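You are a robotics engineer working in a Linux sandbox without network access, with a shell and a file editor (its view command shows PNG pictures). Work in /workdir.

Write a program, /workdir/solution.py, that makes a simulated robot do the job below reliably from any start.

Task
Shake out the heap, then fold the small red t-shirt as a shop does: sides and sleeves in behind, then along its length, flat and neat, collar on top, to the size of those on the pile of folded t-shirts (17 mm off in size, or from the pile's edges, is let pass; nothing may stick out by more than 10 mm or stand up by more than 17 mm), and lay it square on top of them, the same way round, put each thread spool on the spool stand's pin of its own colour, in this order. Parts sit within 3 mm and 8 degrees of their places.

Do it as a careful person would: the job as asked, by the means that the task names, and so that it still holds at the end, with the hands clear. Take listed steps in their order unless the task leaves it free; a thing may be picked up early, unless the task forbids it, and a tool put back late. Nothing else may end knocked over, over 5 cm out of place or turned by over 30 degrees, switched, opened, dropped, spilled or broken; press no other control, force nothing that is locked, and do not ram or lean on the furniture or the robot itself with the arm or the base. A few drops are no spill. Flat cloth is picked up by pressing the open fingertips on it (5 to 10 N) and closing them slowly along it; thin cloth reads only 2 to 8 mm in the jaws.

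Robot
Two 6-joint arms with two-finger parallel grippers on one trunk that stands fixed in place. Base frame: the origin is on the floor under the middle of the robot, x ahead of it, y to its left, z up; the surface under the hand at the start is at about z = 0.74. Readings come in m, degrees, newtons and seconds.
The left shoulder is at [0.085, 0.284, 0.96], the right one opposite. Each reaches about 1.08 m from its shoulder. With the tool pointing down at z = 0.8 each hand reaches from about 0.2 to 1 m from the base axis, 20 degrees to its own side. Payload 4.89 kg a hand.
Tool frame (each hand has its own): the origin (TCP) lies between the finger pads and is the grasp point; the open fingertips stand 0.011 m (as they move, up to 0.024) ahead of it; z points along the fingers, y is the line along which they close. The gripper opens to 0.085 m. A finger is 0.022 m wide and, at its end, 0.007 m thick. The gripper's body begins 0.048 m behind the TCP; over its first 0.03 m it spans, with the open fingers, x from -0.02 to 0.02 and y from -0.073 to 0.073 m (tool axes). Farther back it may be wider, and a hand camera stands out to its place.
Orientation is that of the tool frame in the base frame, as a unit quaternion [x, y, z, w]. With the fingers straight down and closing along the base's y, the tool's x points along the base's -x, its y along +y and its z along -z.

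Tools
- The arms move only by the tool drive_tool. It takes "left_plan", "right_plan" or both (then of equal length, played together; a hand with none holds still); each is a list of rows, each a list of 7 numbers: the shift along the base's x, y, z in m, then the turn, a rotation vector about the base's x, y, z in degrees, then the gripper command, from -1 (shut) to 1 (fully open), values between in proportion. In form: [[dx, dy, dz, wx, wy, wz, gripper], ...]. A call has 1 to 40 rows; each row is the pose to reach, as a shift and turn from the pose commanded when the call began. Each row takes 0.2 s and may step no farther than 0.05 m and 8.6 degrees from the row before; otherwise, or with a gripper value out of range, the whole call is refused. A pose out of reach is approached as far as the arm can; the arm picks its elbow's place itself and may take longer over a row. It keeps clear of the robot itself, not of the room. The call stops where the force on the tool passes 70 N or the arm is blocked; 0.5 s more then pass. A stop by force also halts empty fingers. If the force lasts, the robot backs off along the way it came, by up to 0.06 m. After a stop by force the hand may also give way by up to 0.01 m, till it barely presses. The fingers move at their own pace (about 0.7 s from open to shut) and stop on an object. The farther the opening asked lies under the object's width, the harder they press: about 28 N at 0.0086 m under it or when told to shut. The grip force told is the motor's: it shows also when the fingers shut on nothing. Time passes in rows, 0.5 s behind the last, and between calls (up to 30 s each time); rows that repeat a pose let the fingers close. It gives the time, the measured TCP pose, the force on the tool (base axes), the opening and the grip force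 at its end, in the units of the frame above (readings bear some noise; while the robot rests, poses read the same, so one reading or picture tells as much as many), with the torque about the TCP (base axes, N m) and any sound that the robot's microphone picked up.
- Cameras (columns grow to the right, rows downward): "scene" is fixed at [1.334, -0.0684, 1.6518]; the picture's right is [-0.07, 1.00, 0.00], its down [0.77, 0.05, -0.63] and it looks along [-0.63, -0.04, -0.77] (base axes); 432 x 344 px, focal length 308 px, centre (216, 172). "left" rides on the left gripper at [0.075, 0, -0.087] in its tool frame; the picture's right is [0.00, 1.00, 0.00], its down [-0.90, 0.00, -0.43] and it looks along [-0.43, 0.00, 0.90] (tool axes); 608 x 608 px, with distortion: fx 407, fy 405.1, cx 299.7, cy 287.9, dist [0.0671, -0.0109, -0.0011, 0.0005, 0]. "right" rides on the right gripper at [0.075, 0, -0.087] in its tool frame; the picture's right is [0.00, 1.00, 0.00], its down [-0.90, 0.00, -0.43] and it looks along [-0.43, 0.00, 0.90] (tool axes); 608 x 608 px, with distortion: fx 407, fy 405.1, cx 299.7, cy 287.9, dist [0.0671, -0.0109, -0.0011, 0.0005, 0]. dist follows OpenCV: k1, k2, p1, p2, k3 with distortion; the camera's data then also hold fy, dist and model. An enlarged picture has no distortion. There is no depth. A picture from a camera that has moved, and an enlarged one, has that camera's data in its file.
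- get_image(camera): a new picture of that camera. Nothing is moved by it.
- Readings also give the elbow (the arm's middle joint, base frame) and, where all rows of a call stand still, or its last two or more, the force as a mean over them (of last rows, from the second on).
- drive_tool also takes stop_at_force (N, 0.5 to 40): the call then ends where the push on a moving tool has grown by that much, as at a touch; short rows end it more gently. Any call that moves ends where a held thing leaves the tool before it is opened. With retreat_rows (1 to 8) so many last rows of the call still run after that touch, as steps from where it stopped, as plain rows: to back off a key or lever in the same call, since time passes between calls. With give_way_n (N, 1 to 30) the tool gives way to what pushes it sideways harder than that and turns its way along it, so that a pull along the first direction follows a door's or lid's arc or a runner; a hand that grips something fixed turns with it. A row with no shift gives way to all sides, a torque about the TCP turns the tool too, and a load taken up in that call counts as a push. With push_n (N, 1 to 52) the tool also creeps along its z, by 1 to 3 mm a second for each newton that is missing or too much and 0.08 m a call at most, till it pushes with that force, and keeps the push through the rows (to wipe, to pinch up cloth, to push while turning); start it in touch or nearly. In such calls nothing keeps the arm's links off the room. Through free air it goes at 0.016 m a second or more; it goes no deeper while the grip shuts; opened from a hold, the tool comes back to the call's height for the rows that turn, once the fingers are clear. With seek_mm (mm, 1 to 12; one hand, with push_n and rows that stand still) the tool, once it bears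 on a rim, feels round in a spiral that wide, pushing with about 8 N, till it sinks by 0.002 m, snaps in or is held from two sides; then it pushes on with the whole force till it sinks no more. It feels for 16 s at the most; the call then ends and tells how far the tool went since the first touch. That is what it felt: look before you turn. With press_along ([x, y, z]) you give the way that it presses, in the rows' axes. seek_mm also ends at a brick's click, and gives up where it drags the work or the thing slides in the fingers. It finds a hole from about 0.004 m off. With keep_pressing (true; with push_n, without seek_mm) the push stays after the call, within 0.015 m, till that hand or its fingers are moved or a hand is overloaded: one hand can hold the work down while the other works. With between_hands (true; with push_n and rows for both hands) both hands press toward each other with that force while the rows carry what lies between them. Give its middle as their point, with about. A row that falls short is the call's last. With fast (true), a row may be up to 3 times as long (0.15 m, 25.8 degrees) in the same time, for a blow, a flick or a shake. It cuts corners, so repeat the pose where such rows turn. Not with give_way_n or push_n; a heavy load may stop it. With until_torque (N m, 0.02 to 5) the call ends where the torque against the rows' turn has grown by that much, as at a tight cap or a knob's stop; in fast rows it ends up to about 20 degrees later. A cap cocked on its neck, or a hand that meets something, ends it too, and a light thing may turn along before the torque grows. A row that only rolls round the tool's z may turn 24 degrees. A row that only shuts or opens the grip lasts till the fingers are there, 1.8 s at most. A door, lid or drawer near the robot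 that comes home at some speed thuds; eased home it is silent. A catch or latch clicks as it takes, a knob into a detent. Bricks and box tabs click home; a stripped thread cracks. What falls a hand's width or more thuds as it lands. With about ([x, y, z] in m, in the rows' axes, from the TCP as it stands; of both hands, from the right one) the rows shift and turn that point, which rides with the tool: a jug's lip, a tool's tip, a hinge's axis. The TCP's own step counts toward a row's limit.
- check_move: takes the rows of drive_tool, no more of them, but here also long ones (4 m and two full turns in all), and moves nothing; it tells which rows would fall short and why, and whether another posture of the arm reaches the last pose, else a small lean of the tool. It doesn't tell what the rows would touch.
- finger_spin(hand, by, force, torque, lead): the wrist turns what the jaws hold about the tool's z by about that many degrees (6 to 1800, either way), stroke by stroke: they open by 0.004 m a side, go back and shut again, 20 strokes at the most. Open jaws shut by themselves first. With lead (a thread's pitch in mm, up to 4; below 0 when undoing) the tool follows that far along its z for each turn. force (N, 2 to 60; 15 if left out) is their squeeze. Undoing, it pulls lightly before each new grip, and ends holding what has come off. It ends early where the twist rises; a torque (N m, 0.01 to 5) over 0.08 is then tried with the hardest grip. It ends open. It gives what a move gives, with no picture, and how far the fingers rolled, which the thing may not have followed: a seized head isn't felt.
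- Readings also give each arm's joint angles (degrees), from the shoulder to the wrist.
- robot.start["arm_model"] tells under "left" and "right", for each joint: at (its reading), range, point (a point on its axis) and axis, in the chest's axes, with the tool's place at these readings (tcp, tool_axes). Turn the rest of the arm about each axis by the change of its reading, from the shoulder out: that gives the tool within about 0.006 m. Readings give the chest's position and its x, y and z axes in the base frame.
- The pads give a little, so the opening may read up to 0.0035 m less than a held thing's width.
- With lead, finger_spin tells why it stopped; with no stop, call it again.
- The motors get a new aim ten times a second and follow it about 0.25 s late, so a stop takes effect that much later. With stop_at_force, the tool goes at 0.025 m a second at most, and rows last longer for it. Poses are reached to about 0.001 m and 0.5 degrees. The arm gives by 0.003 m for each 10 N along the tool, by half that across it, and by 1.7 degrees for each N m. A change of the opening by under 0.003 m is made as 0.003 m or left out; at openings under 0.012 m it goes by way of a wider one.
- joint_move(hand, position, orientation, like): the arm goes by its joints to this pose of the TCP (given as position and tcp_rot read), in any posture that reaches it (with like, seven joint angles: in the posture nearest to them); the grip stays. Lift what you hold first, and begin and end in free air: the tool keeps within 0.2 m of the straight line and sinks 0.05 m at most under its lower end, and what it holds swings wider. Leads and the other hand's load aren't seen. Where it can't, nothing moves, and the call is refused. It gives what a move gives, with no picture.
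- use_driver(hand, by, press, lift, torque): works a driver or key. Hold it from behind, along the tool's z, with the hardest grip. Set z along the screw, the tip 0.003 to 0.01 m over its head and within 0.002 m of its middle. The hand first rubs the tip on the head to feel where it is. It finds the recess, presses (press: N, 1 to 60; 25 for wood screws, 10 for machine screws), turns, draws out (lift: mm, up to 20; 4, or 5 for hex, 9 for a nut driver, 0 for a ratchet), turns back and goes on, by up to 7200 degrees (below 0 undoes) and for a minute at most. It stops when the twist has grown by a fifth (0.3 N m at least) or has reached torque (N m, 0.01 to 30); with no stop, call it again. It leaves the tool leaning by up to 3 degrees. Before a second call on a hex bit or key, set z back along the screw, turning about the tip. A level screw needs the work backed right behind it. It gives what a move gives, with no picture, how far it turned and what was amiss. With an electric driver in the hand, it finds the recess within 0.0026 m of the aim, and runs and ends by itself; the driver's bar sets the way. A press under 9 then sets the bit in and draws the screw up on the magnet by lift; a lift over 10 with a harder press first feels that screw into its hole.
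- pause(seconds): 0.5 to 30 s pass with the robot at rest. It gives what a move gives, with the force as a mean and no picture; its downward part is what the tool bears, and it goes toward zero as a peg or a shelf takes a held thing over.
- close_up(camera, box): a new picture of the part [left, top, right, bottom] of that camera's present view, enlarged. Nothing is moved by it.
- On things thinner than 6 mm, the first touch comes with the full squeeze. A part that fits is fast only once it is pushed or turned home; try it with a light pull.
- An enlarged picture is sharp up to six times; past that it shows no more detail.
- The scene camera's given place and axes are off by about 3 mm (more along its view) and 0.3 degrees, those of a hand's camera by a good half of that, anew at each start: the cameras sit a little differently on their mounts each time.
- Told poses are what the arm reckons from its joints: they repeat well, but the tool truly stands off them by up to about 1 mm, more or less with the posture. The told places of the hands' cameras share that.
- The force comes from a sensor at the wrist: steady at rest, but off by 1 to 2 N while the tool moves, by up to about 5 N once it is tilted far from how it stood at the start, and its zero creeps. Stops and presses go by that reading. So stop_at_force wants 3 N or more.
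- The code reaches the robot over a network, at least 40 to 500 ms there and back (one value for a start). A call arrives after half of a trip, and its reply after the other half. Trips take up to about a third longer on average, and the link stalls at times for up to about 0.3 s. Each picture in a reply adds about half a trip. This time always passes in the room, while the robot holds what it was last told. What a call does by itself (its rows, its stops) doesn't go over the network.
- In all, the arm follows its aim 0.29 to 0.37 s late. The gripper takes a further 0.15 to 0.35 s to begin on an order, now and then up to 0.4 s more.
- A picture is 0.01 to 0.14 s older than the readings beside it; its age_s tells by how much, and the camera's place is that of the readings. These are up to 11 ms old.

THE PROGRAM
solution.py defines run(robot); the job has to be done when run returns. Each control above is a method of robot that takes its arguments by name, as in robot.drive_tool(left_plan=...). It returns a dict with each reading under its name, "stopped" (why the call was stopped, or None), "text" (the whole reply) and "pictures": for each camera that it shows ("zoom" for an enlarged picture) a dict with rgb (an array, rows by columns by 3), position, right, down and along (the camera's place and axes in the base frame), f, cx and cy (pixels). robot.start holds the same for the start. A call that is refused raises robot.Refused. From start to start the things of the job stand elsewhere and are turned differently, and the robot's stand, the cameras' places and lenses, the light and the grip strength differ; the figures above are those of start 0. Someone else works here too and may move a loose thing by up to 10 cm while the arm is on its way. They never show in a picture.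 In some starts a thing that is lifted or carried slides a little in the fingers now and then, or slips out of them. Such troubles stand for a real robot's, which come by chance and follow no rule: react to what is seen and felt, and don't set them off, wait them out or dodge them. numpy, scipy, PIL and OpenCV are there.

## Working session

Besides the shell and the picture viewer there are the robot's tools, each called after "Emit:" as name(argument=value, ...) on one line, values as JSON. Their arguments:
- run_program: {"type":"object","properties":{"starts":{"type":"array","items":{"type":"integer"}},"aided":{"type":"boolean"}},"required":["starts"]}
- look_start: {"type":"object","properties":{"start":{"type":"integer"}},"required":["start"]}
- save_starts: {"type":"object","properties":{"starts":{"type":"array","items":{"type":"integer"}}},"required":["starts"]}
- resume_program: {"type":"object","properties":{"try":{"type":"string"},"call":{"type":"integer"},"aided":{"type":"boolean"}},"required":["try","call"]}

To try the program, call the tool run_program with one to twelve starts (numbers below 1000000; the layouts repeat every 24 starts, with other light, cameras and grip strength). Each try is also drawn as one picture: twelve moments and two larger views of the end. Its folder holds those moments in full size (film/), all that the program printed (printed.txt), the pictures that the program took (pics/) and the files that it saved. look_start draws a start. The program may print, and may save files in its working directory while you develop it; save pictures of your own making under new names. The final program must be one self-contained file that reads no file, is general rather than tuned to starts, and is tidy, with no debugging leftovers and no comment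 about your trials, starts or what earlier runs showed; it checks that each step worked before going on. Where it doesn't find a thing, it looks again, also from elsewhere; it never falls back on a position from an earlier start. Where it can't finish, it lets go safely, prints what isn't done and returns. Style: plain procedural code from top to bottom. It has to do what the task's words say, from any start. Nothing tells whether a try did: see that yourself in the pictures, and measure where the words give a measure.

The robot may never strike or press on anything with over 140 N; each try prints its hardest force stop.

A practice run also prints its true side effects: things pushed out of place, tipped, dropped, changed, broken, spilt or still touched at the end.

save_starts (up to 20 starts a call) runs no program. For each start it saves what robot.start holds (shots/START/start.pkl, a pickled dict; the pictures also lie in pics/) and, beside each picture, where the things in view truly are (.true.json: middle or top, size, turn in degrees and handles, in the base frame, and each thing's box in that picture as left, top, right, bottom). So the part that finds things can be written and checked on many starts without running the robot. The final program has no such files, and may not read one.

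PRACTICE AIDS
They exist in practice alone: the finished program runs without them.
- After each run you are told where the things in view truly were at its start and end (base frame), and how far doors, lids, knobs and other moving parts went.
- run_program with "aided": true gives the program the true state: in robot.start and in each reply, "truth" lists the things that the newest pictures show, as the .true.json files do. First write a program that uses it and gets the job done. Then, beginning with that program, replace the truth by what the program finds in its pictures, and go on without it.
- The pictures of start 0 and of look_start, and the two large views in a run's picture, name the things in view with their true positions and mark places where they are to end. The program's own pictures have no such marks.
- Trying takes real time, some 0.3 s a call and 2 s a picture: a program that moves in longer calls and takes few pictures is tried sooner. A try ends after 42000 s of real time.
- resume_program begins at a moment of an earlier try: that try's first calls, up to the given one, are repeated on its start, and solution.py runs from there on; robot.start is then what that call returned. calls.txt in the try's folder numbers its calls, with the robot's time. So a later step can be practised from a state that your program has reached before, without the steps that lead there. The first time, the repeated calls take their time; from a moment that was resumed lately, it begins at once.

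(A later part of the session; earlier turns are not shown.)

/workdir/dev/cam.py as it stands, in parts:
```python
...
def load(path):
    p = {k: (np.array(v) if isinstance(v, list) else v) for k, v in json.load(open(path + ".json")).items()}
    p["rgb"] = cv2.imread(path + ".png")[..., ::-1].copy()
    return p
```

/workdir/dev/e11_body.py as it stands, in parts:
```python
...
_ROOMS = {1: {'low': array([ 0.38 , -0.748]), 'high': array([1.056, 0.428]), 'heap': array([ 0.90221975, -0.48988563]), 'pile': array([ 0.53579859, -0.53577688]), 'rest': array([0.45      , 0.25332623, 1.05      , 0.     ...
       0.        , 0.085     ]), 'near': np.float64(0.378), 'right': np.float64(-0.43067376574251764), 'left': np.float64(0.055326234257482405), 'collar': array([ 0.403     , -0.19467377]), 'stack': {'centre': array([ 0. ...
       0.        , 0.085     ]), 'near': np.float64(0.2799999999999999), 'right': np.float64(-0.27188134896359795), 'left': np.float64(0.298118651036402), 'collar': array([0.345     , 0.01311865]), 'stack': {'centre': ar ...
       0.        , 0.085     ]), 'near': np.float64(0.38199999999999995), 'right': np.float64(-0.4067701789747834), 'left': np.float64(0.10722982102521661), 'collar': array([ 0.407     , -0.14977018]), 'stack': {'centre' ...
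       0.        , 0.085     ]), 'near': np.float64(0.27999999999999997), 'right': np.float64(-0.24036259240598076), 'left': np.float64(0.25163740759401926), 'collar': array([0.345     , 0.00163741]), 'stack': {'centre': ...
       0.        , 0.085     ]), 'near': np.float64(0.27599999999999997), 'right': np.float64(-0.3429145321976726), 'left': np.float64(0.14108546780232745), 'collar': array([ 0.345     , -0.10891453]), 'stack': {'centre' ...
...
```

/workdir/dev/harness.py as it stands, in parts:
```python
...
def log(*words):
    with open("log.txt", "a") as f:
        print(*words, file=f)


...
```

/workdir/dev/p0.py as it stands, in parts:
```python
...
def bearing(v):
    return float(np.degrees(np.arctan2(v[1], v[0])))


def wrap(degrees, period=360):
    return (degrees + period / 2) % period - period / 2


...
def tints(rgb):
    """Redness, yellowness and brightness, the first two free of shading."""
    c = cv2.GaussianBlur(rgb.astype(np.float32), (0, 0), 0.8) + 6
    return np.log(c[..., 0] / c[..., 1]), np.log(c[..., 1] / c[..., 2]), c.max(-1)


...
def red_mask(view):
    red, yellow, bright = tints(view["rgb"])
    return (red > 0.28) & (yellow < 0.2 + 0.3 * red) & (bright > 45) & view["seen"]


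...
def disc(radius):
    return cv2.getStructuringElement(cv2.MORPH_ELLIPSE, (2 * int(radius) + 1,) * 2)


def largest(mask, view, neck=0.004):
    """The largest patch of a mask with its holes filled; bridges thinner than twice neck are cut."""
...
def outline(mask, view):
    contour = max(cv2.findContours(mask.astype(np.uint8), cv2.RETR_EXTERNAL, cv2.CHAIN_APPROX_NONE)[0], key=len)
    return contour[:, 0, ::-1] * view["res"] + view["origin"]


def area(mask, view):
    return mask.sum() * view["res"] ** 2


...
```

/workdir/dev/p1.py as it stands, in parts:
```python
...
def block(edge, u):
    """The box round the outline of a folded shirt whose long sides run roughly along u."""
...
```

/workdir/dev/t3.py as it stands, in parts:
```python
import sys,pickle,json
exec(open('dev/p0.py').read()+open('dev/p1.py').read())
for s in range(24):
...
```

View /workdir/view/m.png

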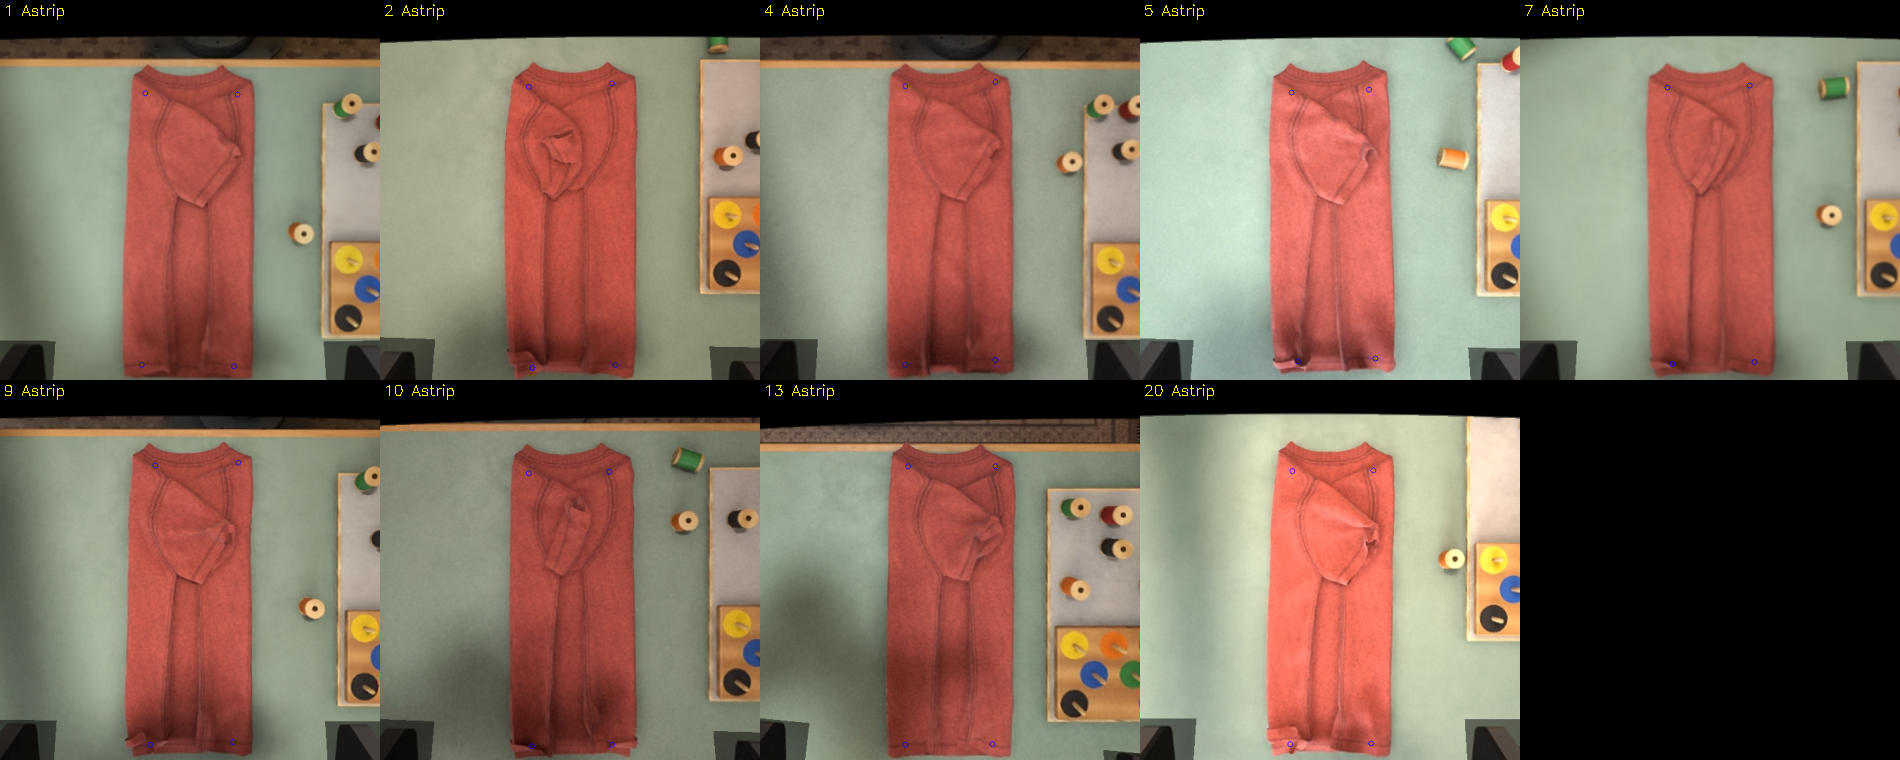

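```bash
cd /workdir; python3 - <<'E'
import glob,cv2,numpy as np
rows=[]
for s in (1,2,4,5,7,9,10,13,20):
    fs=sorted(glob.glob(f'runs/013_start{s}/k_s*.png'))[3:]
    r=[]
    for f in fs[:6]:
        im=cv2.resize(cv2.imread(f),(215,215),interpolation=cv2.INTER_AREA); cv2.putText(im,f"{s} {f.split('k_')[1][:-4]}",(3,14),0,0.45,(0,255,255),1); r.append(im)
    while len(r)<6: r.append(np.zeros((215,215,3),np.uint8))
    rows.append(np.hstack(r))
cv2.imwrite('view/m.png',np.vstack(rows))
E
for s in 1 2 4 5 7 9 10 13 20; do echo $s $(sed -n '/RESULT Jfixed/,$p' runs/013_start$s/log.txt | grep -E "^(stretched|SHORT|SPOILED|hem width|RESPREAD)" | cut -c1-22 | tr '\n' ';'); done
```

```text
1 hem width 0.1608539710;stretched 0.3839;SPOILED the shirt slip;stretched 0.4579999999;stretched 0.4579999999;RESPREAD the shirt cou;
2 hem width 0.1397139935;SHORT;SPOILED the shirt slip;hem width 0.1533264491;SHORT;SPOILED the shirt slip;hem width 0.2510975905;stretched 0.394695;stretched 0.4517;RESPREAD the shirt cou;
4 stretched 0.2613999999;stretched 0.3716;hem width 0.2988277095;RESPREAD ok;
5 stretched 0.3082499999;stretched 0.3166;SPOILED the shirt slip;stretched 0.31304;hem width 0.3131293662;stretched 0.3337949999;RESPREAD the shirt cou;
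7 stretched 0.197955;stretched 0.42369;stretched 0.36344;hem width 0.3170252355;stretched 0.332985;RESPREAD the shirt cou;
9 stretched 0.2677156706;stretched 0.4579999999;stretched 0.4579999999;stretched 0.4579999999;stretched 0.4579999999;RESPREAD the shirt cou;
10 hem width 0.1981236987;stretched 0.344275;hem width 0.3560898762;stretched 0.3604349999;hem width 0.3671961328;RESPREAD the shirt cou;
13 hem width 0.1583824485;SPOILED the shirt slip;RESPREAD the red shirt;
20 hem width 0.1610465771;SHORT;SPOILED the shirt slip;stretched 0.2763937795;stretched 0.3997611710;hem width 0.1942498391;stretched 0.2061184065;RESPREAD the shirt cou;
```

View /workdir/view/m.png

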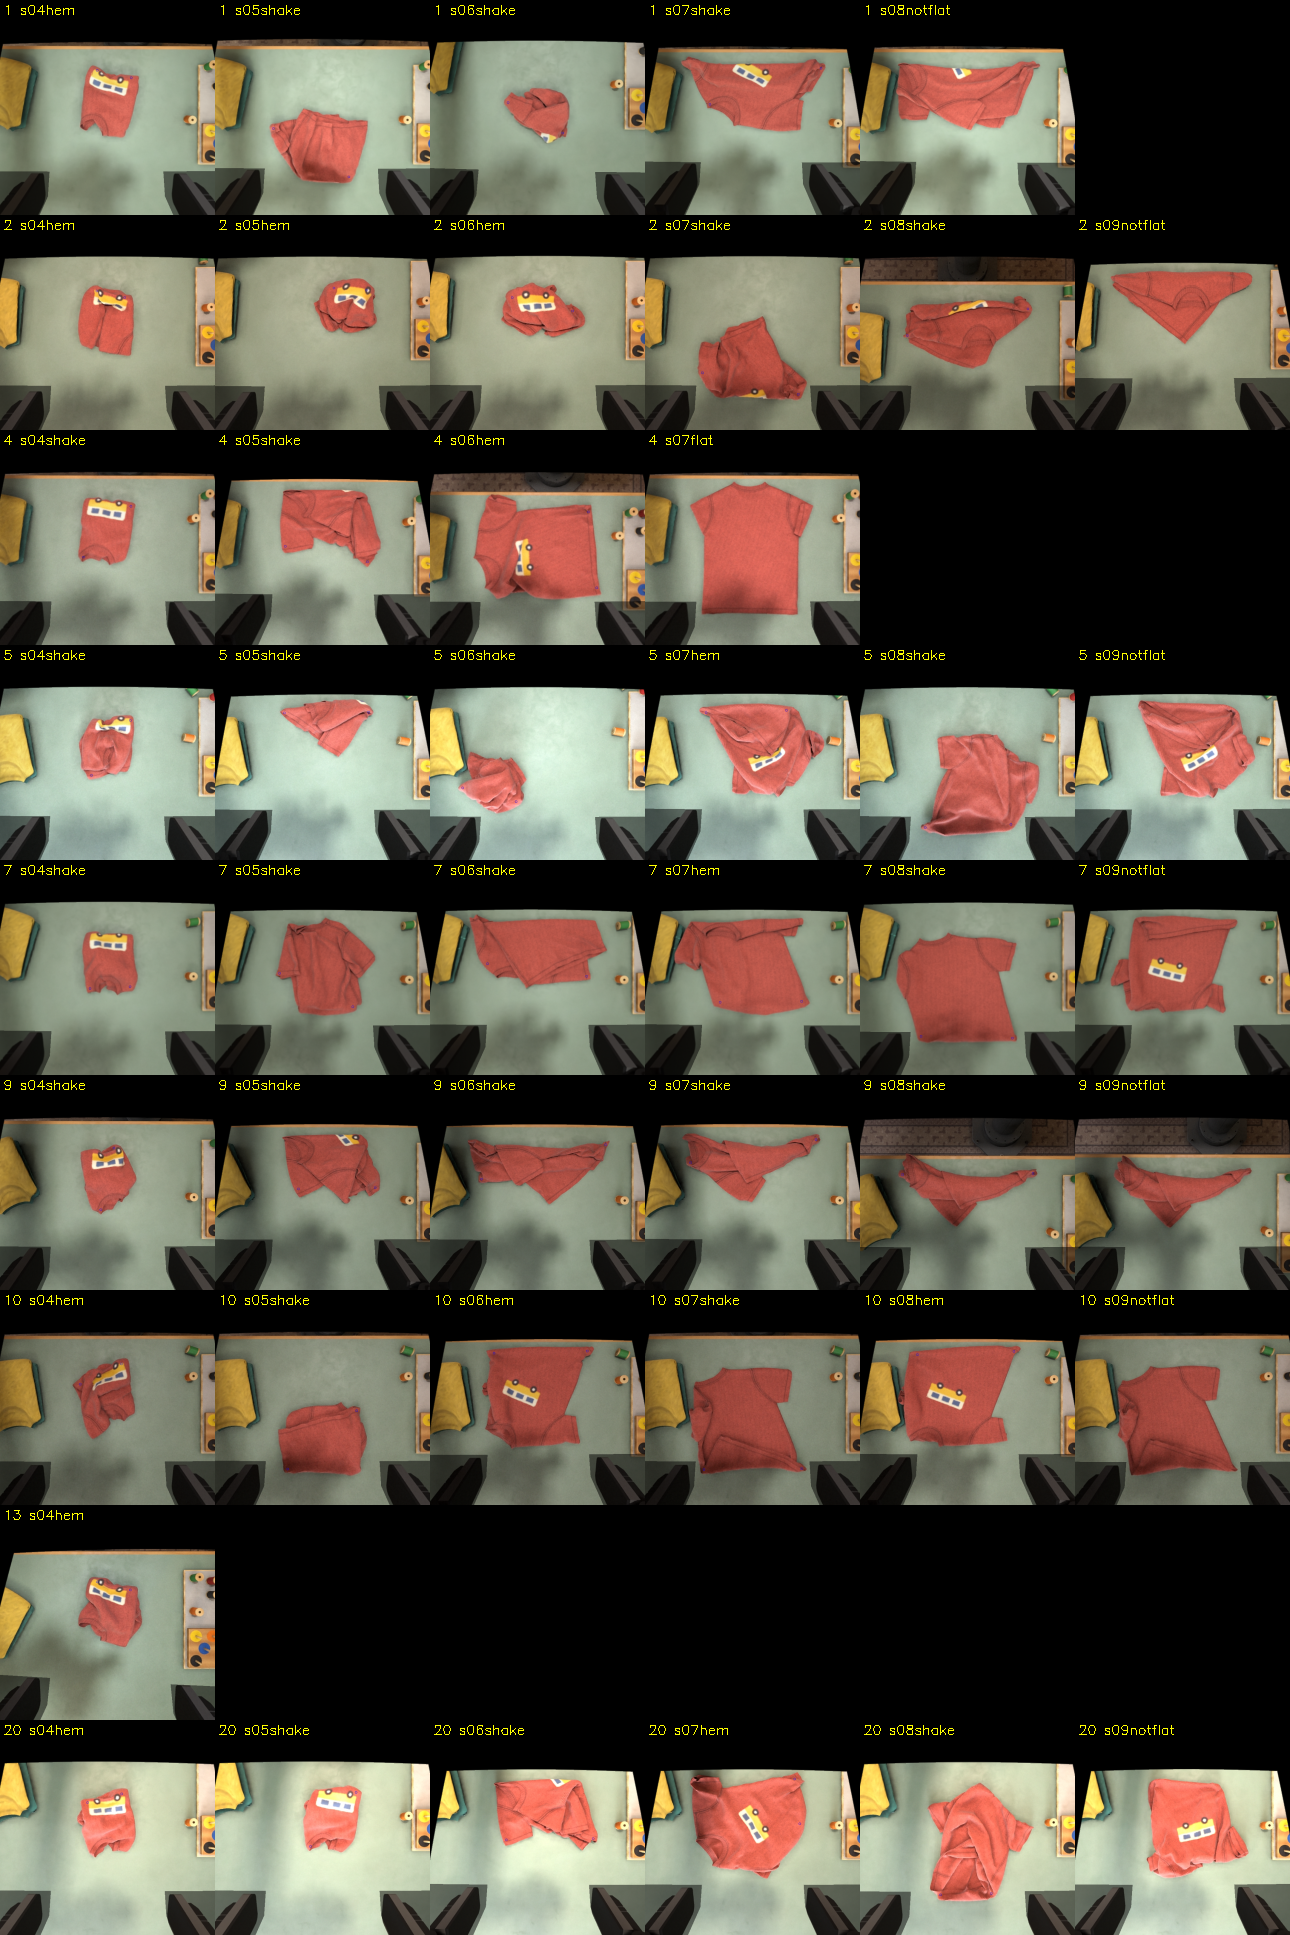

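```bash
cd /workdir; for s in 1 4 13 9 20 7; do echo "== $s"; grep -E "^(TRUE|RESULT|PUSH)" runs/013_start$s/log.txt | sed -E 's/ neck.*//' | cut -c1-90 | tr '\n' '|'; echo; grep "TRUE Hpatted" runs/013_start$s/log.txt; done; python3 dev/grid.py 013 Iend 3 600 1 1,4,13,9,20,7; python3 - <<'E'
import json
t=json.load(open('/workdir/shots/1/pics/000_scene.true.json')) if __import__('os').path.exists('/workdir/shots/1/pics/000_scene.true.json') else None
print([x for x in (t if isinstance(t,list) else t.get('things',t)) if 'shirt' in x['name']] if t else __import__('os').listdir('/workdir/shots/1'))
E
```

```text
== 1
TRUE lay0 turn 0.0 top 42|TRUE lay1 turn -3.2 top 41|RESULT Glaid off [-3.2  3.5  2.2] size [225. 176.]|TRUE Glaid top 40|TRUE pat [(0.07, 0), (0.035, 0), (0, 0)] top 35|TRUE pat [(-0.04, 0), (-0.092, 0)] top 34|TRUE pat [(-0.092, 0.035), (-0.092, -0.035)] top 33|TRUE pat [(0.035, 0.033), (0.035, -0.033)] top 31|RESULT Hpatted off [-3.8  3.1  3.4] size [229. 179.]|TRUE Hpatted top 31|PUSH 88 -1 1|RESULT Jfixed off [-3.1 -2.3  3.1] size [230. 178.]|TRUE Jfixed top 31|
TRUE Hpatted top 31 neck (90, -18) corners [(-113, -80), (-104, 85), (89, 75), (107, -69)] hem [(105, 39), (105, -38)]
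== 4
TRUE lay0 turn 0.0 top 61|TRUE lay1 turn 1.5 top 54|RESULT Glaid off [-8.1  9.9  5.9] size [222. 181.]|TRUE Glaid top 41|TRUE pat [(0.07, 0), (0.035, 0), (0, 0)] top 38|TRUE pat [(-0.04, 0), (-0.092, 0)] top 32|TRUE pat [(-0.092, 0.035), (-0.092, -0.035)] top 32|TRUE pat [(0.035, 0.033), (0.035, -0.033)] top 30|RESULT Hpatted off [-8.8  8.   6.2] size [224. 180.]|TRUE Hpatted top 30|PUSH 88 1 1|RESULT Jfixed off [-9.1  3.9  6.1] size [223. 179.]|TRUE Jfixed top 30|
TRUE Hpatted top 30 neck (92, -12) corners [(-112, 88), (-110, -82), (85, 83), (107, -61)] hem [(93, 51), (99, -31)]
== 13
TRUE lay0 turn 0.0 top 44|TRUE lay1 turn 3.7 top 41|RESULT Glaid off [-4.7  3.8  6.7] size [234. 186.]|TRUE Glaid top 39|TRUE pat [(0.07, 0), (0.035, 0), (0, 0)] top 34|TRUE pat [(-0.04, 0), (-0.092, 0)] top 32|TRUE pat [(-0.092, 0.035), (-0.092, -0.035)] top 32|TRUE pat [(0.035, 0.033), (0.035, -0.033)] top 31|RESULT Hpatted off [-5.9  3.4  3.2] size [227. 186.]|TRUE Hpatted top 31|PUSH 100 1 1|RESULT Jfixed off [-5.9  3.8  3.2] size [227. 186.]|TRUE Jfixed top 31|
TRUE Hpatted top 31 neck (97, -17) corners [(-113, -81), (-105, 87), (107, 90), (115, -68)] hem [(102, 82), (77, -17)]
== 9
TRUE lay0 turn 0.0 top 47|TRUE lay1 turn -0.1 top 42|RESULT Glaid off [-4.1 -2.6 -2.5] size [227. 177.]|TRUE Glaid top 40|TRUE pat [(0.07, 0), (0.035, 0), (0, 0)] top 36|TRUE pat [(-0.04, 0), (-0.092, 0)] top 34|TRUE pat [(-0.092, 0.035), (-0.092, -0.035)] top 34|TRUE pat [(0.035, 0.033), (0.035, -0.033)] top 33|RESULT Hpatted off [-5.8 -1.8 -0.5] size [225. 173.]|TRUE Hpatted top 33|PUSH 88 -1 -1|RESULT Jfixed off [-5.7  7.7 -0.7] size [225. 173.]|TRUE Jfixed top 33|
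TRUE Hpatted top 33 neck (94, -11) corners [(-111, 84), (-108, -83), (89, 76), (90, -79)] hem [(94, 30), (106, -51)]
== 20
TRUE lay0 turn 0.0 top 57|TRUE lay1 turn 1.7 top 51|RESULT Glaid off [-8.6  1.5  1.4] size [229. 174.]|TRUE Glaid top 42|TRUE pat [(0.07, 0), (0.035, 0), (0, 0)] top 41|TRUE pat [(-0.04, 0), (-0.092, 0)] top 32|TRUE pat [(-0.092, 0.035), (-0.092, -0.035)] top 32|TRUE pat [(0.035, 0.033), (0.035, -0.033)] top 29|RESULT Hpatted off [-7.9  2.8  2.6] size [233. 171.]|TRUE Hpatted top 29|PUSH 88 1 1|RESULT Jfixed off [-11.   -6.4   0.9] size [233. 171.]|TRUE Jfixed top 29|
TRUE Hpatted top 29 neck (89, -9) corners [(-119, 81), (-113, -81), (94, 80), (111, -59)] hem [(75, 22), (84, -23)]
== 7
TRUE lay0 turn 0.0 top 61|TRUE lay1 turn 0.4 top 53|RESULT Glaid off [-8.8  0.3 -2.7] size [233. 192.]|TRUE Glaid top 50|TRUE pat [(0.07, 0), (0.035, 0), (0, 0)] top 37|TRUE pat [(-0.04, 0), (-0.092, 0)] top 37|TRUE pat [(-0.092, 0.035), (-0.092, -0.035)] top 37|TRUE pat [(0.035, 0.033), (0.035, -0.033)] top 32|RESULT Hpatted off [-11.5  -0.9  -1.9] size [226. 191.]|TRUE Hpatted top 32|PUSH 96 -1 -1|RESULT Jfixed off [-11.5  -0.2  -2.1] size [226. 191.]|TRUE Jfixed top 32|
TRUE Hpatted top 32 neck (84, -5) corners [(-116, 82), (-107, -91), (85, 85), (95, -76)] hem [(90, 31), (95, -76)]
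[{'name': 'small red t-shirt', 'centre': [0.898, -0.492, 0.772], 'corners': [[0.815, -0.414, 0.744], [0.909, -0.619, 0.748], [0.98, -0.563, 0.742], [0.858, -0.376, 0.743]], 'top_z': 0.851, 'own_corners': [[0.82, -0.473, 0.741], [0.892, -0.487, 0.741], [0.916, -0.601, 0.741], [0.867, -0.402, 0.741]], 'lies_open': 0.21, 'neck': [0.971, -0.538, 0.745], 'box': [68, 266, 179, 344]}, {'name': 'folded t-shirt', 'centre': [0.537, -0.536, 0.771], 'size': [0.189, 0.229, 0.021], 'yaw': -103.0, 'tilt': 0, 'foot_top_z': [0.761, 0.782], 'box': [54, 167, 127, 228]}, {'name': 'folded t-shirt', 'centre': [0.547, -0.537, 0.75], 'size': [0.189, 0.229, 0.021], 'yaw': -105.0, 'tilt': 0, 'foot_top_z': [0.738, 0.762], 'box': [57, 174, 132, 234]}]
```

View /workdir/view/m.png

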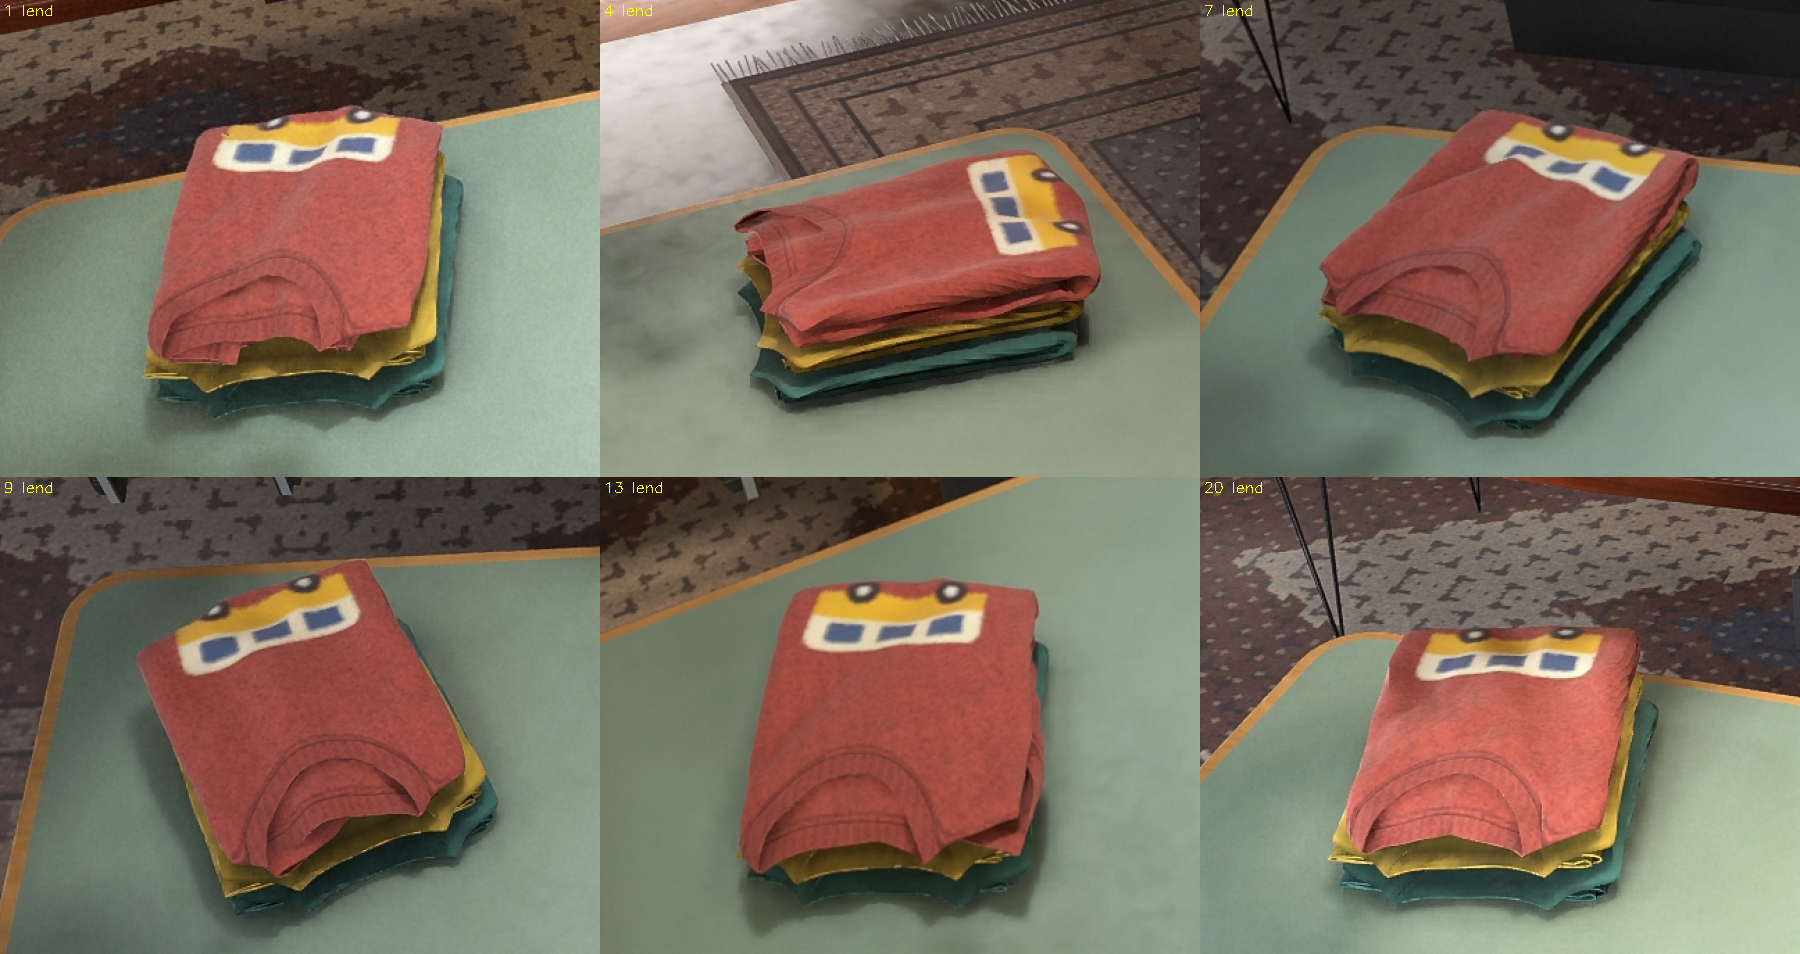

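```bash
cd /workdir; for s in 1 4 13 2 5 7 9 10 20; do echo "== $s"; sed -n '1,/^packet/p' runs/013_start$s/log.txt | grep -E "^(flat\?|shape|shift|FREE|hem width|stretched)" | sed -E 's/collar.*cuff//; s/ +/ /g' | cut -c1-130; done; cat dev/fake.py | head -62
```

```text
== 1
stretched 0.45799999999999996
hem width 0.3243948211670464 area 0.095356 print None
flat? [ 1.440e-01 4.450e-01 3.240e-01 3.286e+00 -3.000e-03 2.400e-01
FREE SLEEVES
shape left [0.4432 0.3265 2.9705 2.4909 0.1502] {'left': [0.106, 0.241], 'right': [0.13, -0.242]}
shift 0.11299999999999999 0.127
shape right [ 4.4300e-01 2.5800e-01 3.0000e-04 -1.0605e+00 1.1690e-01] {'left': [0.032, 0.13], 'right': [0.117, -0.218]}
== 4
stretched 0.45799999999999996
hem width 0.30300000000000005 area 0.101023 print None
flat? [1.41e-01 4.43e-01 3.17e-01 1.80e+00 1.00e-03 2.41e-01 1.89e-01]
FREE SLEEVES
shape left [0.44 0.3211 2.0368 1.1124 0.148 ] {'left': [0.106, 0.243], 'right': [0.132, -0.241]}
shift 0.11499999999999999 0.125
shape right [ 0.4398 0.2517 0.3328 -0.9314 0.1142] {'left': [0.036, 0.128], 'right': [0.112, -0.221]}
== 13
stretched 0.45799999999999996
hem width 0.31800628924598334 area 0.100658 print None
flat? [0.146 0.445 0.325 2.117 0.003 0.239 0.206]
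FREE SLEEVES
shape left [0.4444 0.3264 2.3139 2.6478 0.1507] {'left': [0.111, 0.241], 'right': [0.11, -0.254]}
shift 0.11199999999999999 0.128
shape right [ 4.410e-01 2.610e-01 5.000e-04 -9.885e-01 1.179e-01] {'left': [0.032, 0.13], 'right': [0.107, -0.22]}
== 2
stretched 0.45799999999999996
hem width 0.3270978446887109 area 0.10631099999999999 print None
flat? [0.147 0.446 0.329 2.544 0.603 0.249 0.196]
shape left [0.4457 0.3287 2.5436 0.6032 0.1469] {'left': [0.104, 0.249], 'right': [0.078, -0.196]}
shift 0.1145 0.1255
shape right [ 0.4496 0.2495 0.7186 -3.483 0.11 ] {'left': [0.029, 0.13], 'right': [0.091, -0.172]}
== 5
stretched 0.45799999999999996
hem width 0.32115572546663407 area 0.09918099999999999 print None
flat? [ 0.143 0.445 0.324 3.518 -1.081 0.243 0.197]
shape left [ 0.4454 0.3237 3.5183 -1.0808 0.1427] {'left': [0.109, 0.243], 'right': [0.075, -0.197]}
shift 0.11499999999999999 0.125
shape right [4.4030e-01 2.3810e-01 2.8354e+00 5.0000e-04 1.0700e-01] {'left': [0.027, 0.13], 'right': [0.093, -0.192]}
== 7
stretched 0.45799999999999996
hem width 0.3210996729988993 area 0.100171 print None
flat? [ 0.143 0.443 0.325 3.271 -1.256 0.244 0.192]
shape left [ 0.4426 0.3255 3.2714 -1.2561 0.1429] {'left': [0.103, 0.244], 'right': [0.068, -0.192]}
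shift 0.11399999999999999 0.126
shape right [0.4444 0.2476 1.8755 0.6903 0.1094] {'left': [0.034, 0.135], 'right': [0.092, -0.186]}
== 9
stretched 0.45799999999999996
hem width 0.3164048040090416 area 0.097563 print None
flat? [0.146 0.444 0.327 4.707 0.662 0.25 0.214]
shape left [0.4436 0.3266 4.7071 0.6617 0.1457] {'left': [0.105, 0.25], 'right': [0.109, -0.214]}
shift 0.11249999999999999 0.1275
shape right [ 0.4423 0.246 1.0223 -1.5906 0.1116] {'left': [0.027, 0.131], 'right': [0.112, -0.215]}
== 10
stretched 0.45799999999999996
hem width 0.3270137611783333 area 0.092804 print None
flat? [ 0.144 0.441 0.326 2.461 -0. 0.247 0.201]
shape left [ 4.4150e-01 3.2630e-01 2.4607e+00 -3.0000e-04 1.4380e-01] {'left': [0.101, 0.247], 'right': [0.07, -0.201]}
shift 0.11449999999999999 0.1255
shape right [ 4.4420e-01 2.5080e-01 1.7636e+00 -1.0000e-04 1.0950e-01] {'left': [0.041, 0.132], 'right': [0.089, -0.176]}
== 20
stretched 0.45799999999999996
hem width 0.3243948211670464 area 0.09859 print None
flat? [0.145 0.445 0.328 4.207 0.924 0.246 0.211]
shape left [0.4455 0.3279 4.2073 0.9245 0.1452] {'left': [0.114, 0.246], 'right': [0.088, -0.211]}
shift 0.11299999999999999 0.127
shape right [ 0.4436 0.2496 0.7205 -2.9512 0.1131] {'left': [0.028, 0.129], 'right': [0.114, -0.218]}
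"""Dry run of solution.py against a kinematic stub, to catch slips before a slow try."""
import sys,pickle,json,os,numpy as np,cv2
from scipy.spatial.transform import Rotation as R
class Refused(Exception): pass
class Fake:
    Refused=Refused
    def __init__(s,n):
        s.start=pickle.load(open(f'/workdir/shots/{n}/start.pkl','rb'))
        s.truth=json.load(open(f'/workdir/shots/{n}/pics/000_scene.true.json'))['things']
        s.start['truth']=s.truth
        s.st={k:v for k,v in s.start.items() if k not in('pictures','arm_model')}
        s.poly=None
    def drive_tool(s,**kw):
        lim=(0.15,25.8) if kw.get('fast') else (0.05,8.6)
        for h in('left','right'):
            pl=kw.get(h+'_plan')
            if not pl: continue
            json.dumps(pl); assert 1<=len(pl)<=40
            prev=np.zeros(7)
            for i,row in enumerate(np.array(pl)):
                if np.linalg.norm(row[:3]-prev[:3])>lim[0]+1e-9 or np.degrees((R.from_rotvec(row[3:6],degrees=True)*R.from_rotvec(prev[3:6],degrees=True).inv()).magnitude())>lim[1]: raise Refused(f'row {i} too long {row-prev}')
                prev=row
            s.st[h+'_position']=list(np.round(np.array(s.st[h+'_position'])+prev[:3],4))
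            s.st[h+'_tcp_rot']=list((R.from_rotvec(prev[3:6],degrees=True)*R.from_quat(s.st[h+'_tcp_rot'])).as_quat())
            s.st[h+'_width']=max(0.0035,(prev[6]+1)*0.0425)
        s.st['time_s']=round(s.st['time_s']+0.2*len(kw.get('left_plan') or kw.get('right_plan'))+0.7,1)
        return dict(s.st,pictures={})
    def check_move(s,**kw): return dict(text='ok',pictures={})
    def pause(s,**kw): return dict(s.st,pictures={})
    def close_up(s,**kw): return dict(s.st,pictures={'zoom':s.start['pictures']['scene']})
    def get_image(s,camera):
        if camera=='scene': return dict(s.st,pictures=s.start['pictures'])
        p=dict(s.start['pictures'][camera]); r=R.from_quat(s.st[camera+'_tcp_rot'])
        p['position']=np.array(s.st[camera+'_position'])+r.apply([0.075,0,-0.087]); p['right']=r.apply([0,1,0]); p['down']=r.apply([-0.903,0,-0.43]); p['along']=r.apply([-0.43,0,0.903])
        im=np.zeros((608,608,3),np.uint8)+np.array([150,170,150],np.uint8)
        b=[x for x in s.truth if 'board' in x['name']][0]['centre']; near,yc=b[0]-0.225,b[1]-0.39; cx=max(near+0.03,0.36)
        sh=[x for x in s.truth if 'red t-' in x['name']][0]
        s.k=getattr(s,'k',0)+1
        if s.k==1: P=np.array(sh['corners'])[:,:2]
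        elif s.k==2: P=np.array([[0,0.02],[0.05,-0.02],[0.1,-0.24],[0,-0.2]])+[min(near+0.4,0.85),yc+0.1]
        else:
            H=np.array([[0.015,0],[0,0.05],[0.045,0.15],[0.105,0.245],[0.185,0.2],[0.18,0.162],[0.44,0.162]]); P=np.vstack([H,H[::-1]*[1,-1]])+[cx-(0.06 if s.k==3 else 0),yc]
            sh['own_corners']=[[cx+.38,yc+.147,.74],[cx+.38,yc-.147,.74],[cx+.1,yc-.235,.74],[cx+.1,yc+.235,.74]]
        if s.k>3 and s.st['right_position'][1]<s.pile[1]+0.12: a=np.radians(s.pile[2]); P=np.array([[-.11,-.09],[-.11,.09],[.11,.09],[.11,-.09]])@np.array([[np.cos(a),np.sin(a)],[-np.sin(a),np.cos(a)]])+s.pile[:2]
        sys.path.insert(0,'/workdir/dev'); from cam import project
        cv2.fillPoly(im,[project(p,np.c_[P,np.full(len(P),0.743)]).astype(np.int32)],(190,80,70))
        p['rgb']=im
        return dict(s.st,pictures={camera:p})
if __name__=='__main__':
    import io,contextlib,traceback
    src=open('/workdir/solution.py').read(); os.makedirs('/tmp/fake',exist_ok=True); os.chdir('/tmp/fake')
    for n in map(int,sys.argv[1:]):
        g={}; exec(compile(src,'/workdir/solution.py','exec'),g); f=Fake(n); f.pile=g['_PILE'][str(n)]; buf=io.StringIO()
        def stub(g=g,f=f,n=n):
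            b=[x for x in f.truth if 'board' in x['name']][0]['centre']; lo,hi=g['_COR'][n]; px,py,pa=g['_PILE'][str(n)]
            room=g['find_table'](); room.update(near=b[0]-0.225,right=lo,left=hi,rest=g['pose']((0.45,0.4),1.05),pile=np.array([px,py]),collar=np.array([max(b[0]-0.2,0.345),min((lo+hi)/2,hi-0.25)]))
            room['stack']=dict(centre=room['pile'],u=g['along'](pa),v=g['along'](pa+90),length=0.218,width=0.18); return room
        g['survey']=stub; g['look_at_pile']=lambda room:None
        try:
            with contextlib.redirect_stdout(buf): g['run'](f)
            print(n,'ok',f.st['time_s'],buf.getvalue()[-100:])
        except Exception: print(n,buf.getvalue()[-150:]); traceback.print_exc(limit=-3)
```

```bash
cd /workdir; cat > dev/t14.py <<'E'
import sys,glob,re,numpy as np,cv2
exec(open('dev/p0.py').read()); exec(open('dev/p1.py').read()); exec(open('dev/rooms.txt').read())
ims=[]
for f in sorted(glob.glob('runs/013_*/k_Hpatted.png')+glob.glob('runs/01[4-9]_*/k_Glaid.png')+glob.glob('runs/020_*/k_Glaid.png')):
    s=int(re.findall(r'start(\d+)',f)[0]); pile=_ROOMS[s]['stack']
    rgb=cv2.imread(f)[...,::-1].copy(); blue=((rgb[...,2]>250)&(rgb[...,0]<5)).astype(np.uint8); rgb=cv2.inpaint(rgb,blue,2,cv2.INPAINT_TELEA)
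    rgb=cv2.resize(rgb,None,fx=0.8,fy=0.8,interpolation=cv2.INTER_AREA); n=len(rgb)
    origin=pile['centre']-0.17; xy=np.stack(np.meshgrid(np.arange(n)*.001,np.arange(n)*.001,indexing='ij'),-1)+origin
    view=dict(rgb=rgb,seen=np.ones((n,n),bool),xy=xy,origin=origin,res=.001)
    red=red_mask(view); mask=largest(red,view,0.002); edge=outline(mask,view)
    a,b=(xy-pile['centre'])@pile['u'],(xy-pile['centre'])@pile['v']
    bright=np.log(tints(rgb)[2]); dark=cv2.morphologyEx(bright,cv2.MORPH_BLACKHAT,disc(5))
    zone=(cv2.erode((red&mask).astype(np.uint8),disc(6))>0)&(a<0.045)&(a>-0.05)
    box=block(edge,pile['u'])
    print(f[5:17],[int((zone&(dark>t)).sum()) for t in (0.08,0.15,0.25)],'fill %.2f'%(area(mask,view)/box['length']/box['width']),np.round([a[mask].max(),a[mask].min(),b[mask].max(),b[mask].min()],3),round(wrap(bearing(box['u'])-bearing(pile['u'])),1),'print %.4f'%area(mask&~red,view))
    o=rgb.copy(); o[zone&(dark>0.15)]=(0,255,0); cv2.putText(o,f[5:17],(3,14),0,0.5,(255,255,0),1); ims.append(cv2.resize(o,(240,240))[...,::-1])
while len(ims)%8: ims.append(ims[0]*0)
cv2.imwrite('view/m.png',np.vstack([np.hstack(ims[i:i+8]) for i in range(0,len(ims),8)]))
E
python3 dev/t14.py
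```

```text
013_start1/k [125, 7, 0] fill 0.69 [ 0.11  -0.116  0.088 -0.087] 3.4 print 0.0000
013_start10/ [1179, 632, 179] fill 0.84 [ 0.117 -0.117  0.088 -0.097] -1.4 print 0.0056
013_start13/ [98, 1, 0] fill 0.91 [ 0.11  -0.118  0.1   -0.09 ] 3.3 print 0.0068
013_start2/k [602, 382, 248] fill 0.69 [ 0.119 -0.109  0.093 -0.093] -6.6 print 0.0000
013_start20/ [121, 0, 0] fill 0.91 [ 0.107 -0.124  0.088 -0.086] 2.7 print 0.0068
013_start4/k [110, 5, 0] fill 0.70 [ 0.103 -0.119  0.088 -0.086] 6.3 print 0.0000
013_start5/k [2124, 1042, 434] fill 0.72 [ 0.084 -0.121  0.082 -0.093] 3.0 print 0.0000
013_start7/k [501, 77, 0] fill 0.71 [ 0.101 -0.123  0.092 -0.097] -2.2 print 0.0000
013_start9/k [178, 16, 0] fill 0.73 [ 0.107 -0.118  0.084 -0.088] -0.6 print 0.0000
014_start2/k [1299, 700, 198] fill 0.70 [ 0.132 -0.11   0.09  -0.098] 0.4 print 0.0000
015_start5/k [415, 201, 74] fill 0.91 [ 0.11  -0.116  0.088 -0.09 ] -1.6 print 0.0068
016_start10/ [31, 0, 0] fill 0.91 [ 0.107 -0.12   0.096 -0.087] 3.1 print 0.0068
017_start2/k [386, 245, 99] fill 0.72 [ 0.149 -0.093  0.1   -0.091] 11.2 print 0.0048
018_start5/k [810, 538, 281] fill 0.83 [ 0.128 -0.1    0.088 -0.082] 2.8 print 0.0063
019_start2/k [970, 572, 196] fill 0.68 [ 0.121 -0.098  0.077 -0.102] -0.2 print 0.0000
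020_start5/k [275, 25, 0] fill 0.68 [ 0.107 -0.121  0.092 -0.084] -4.1 print 0.0000
```

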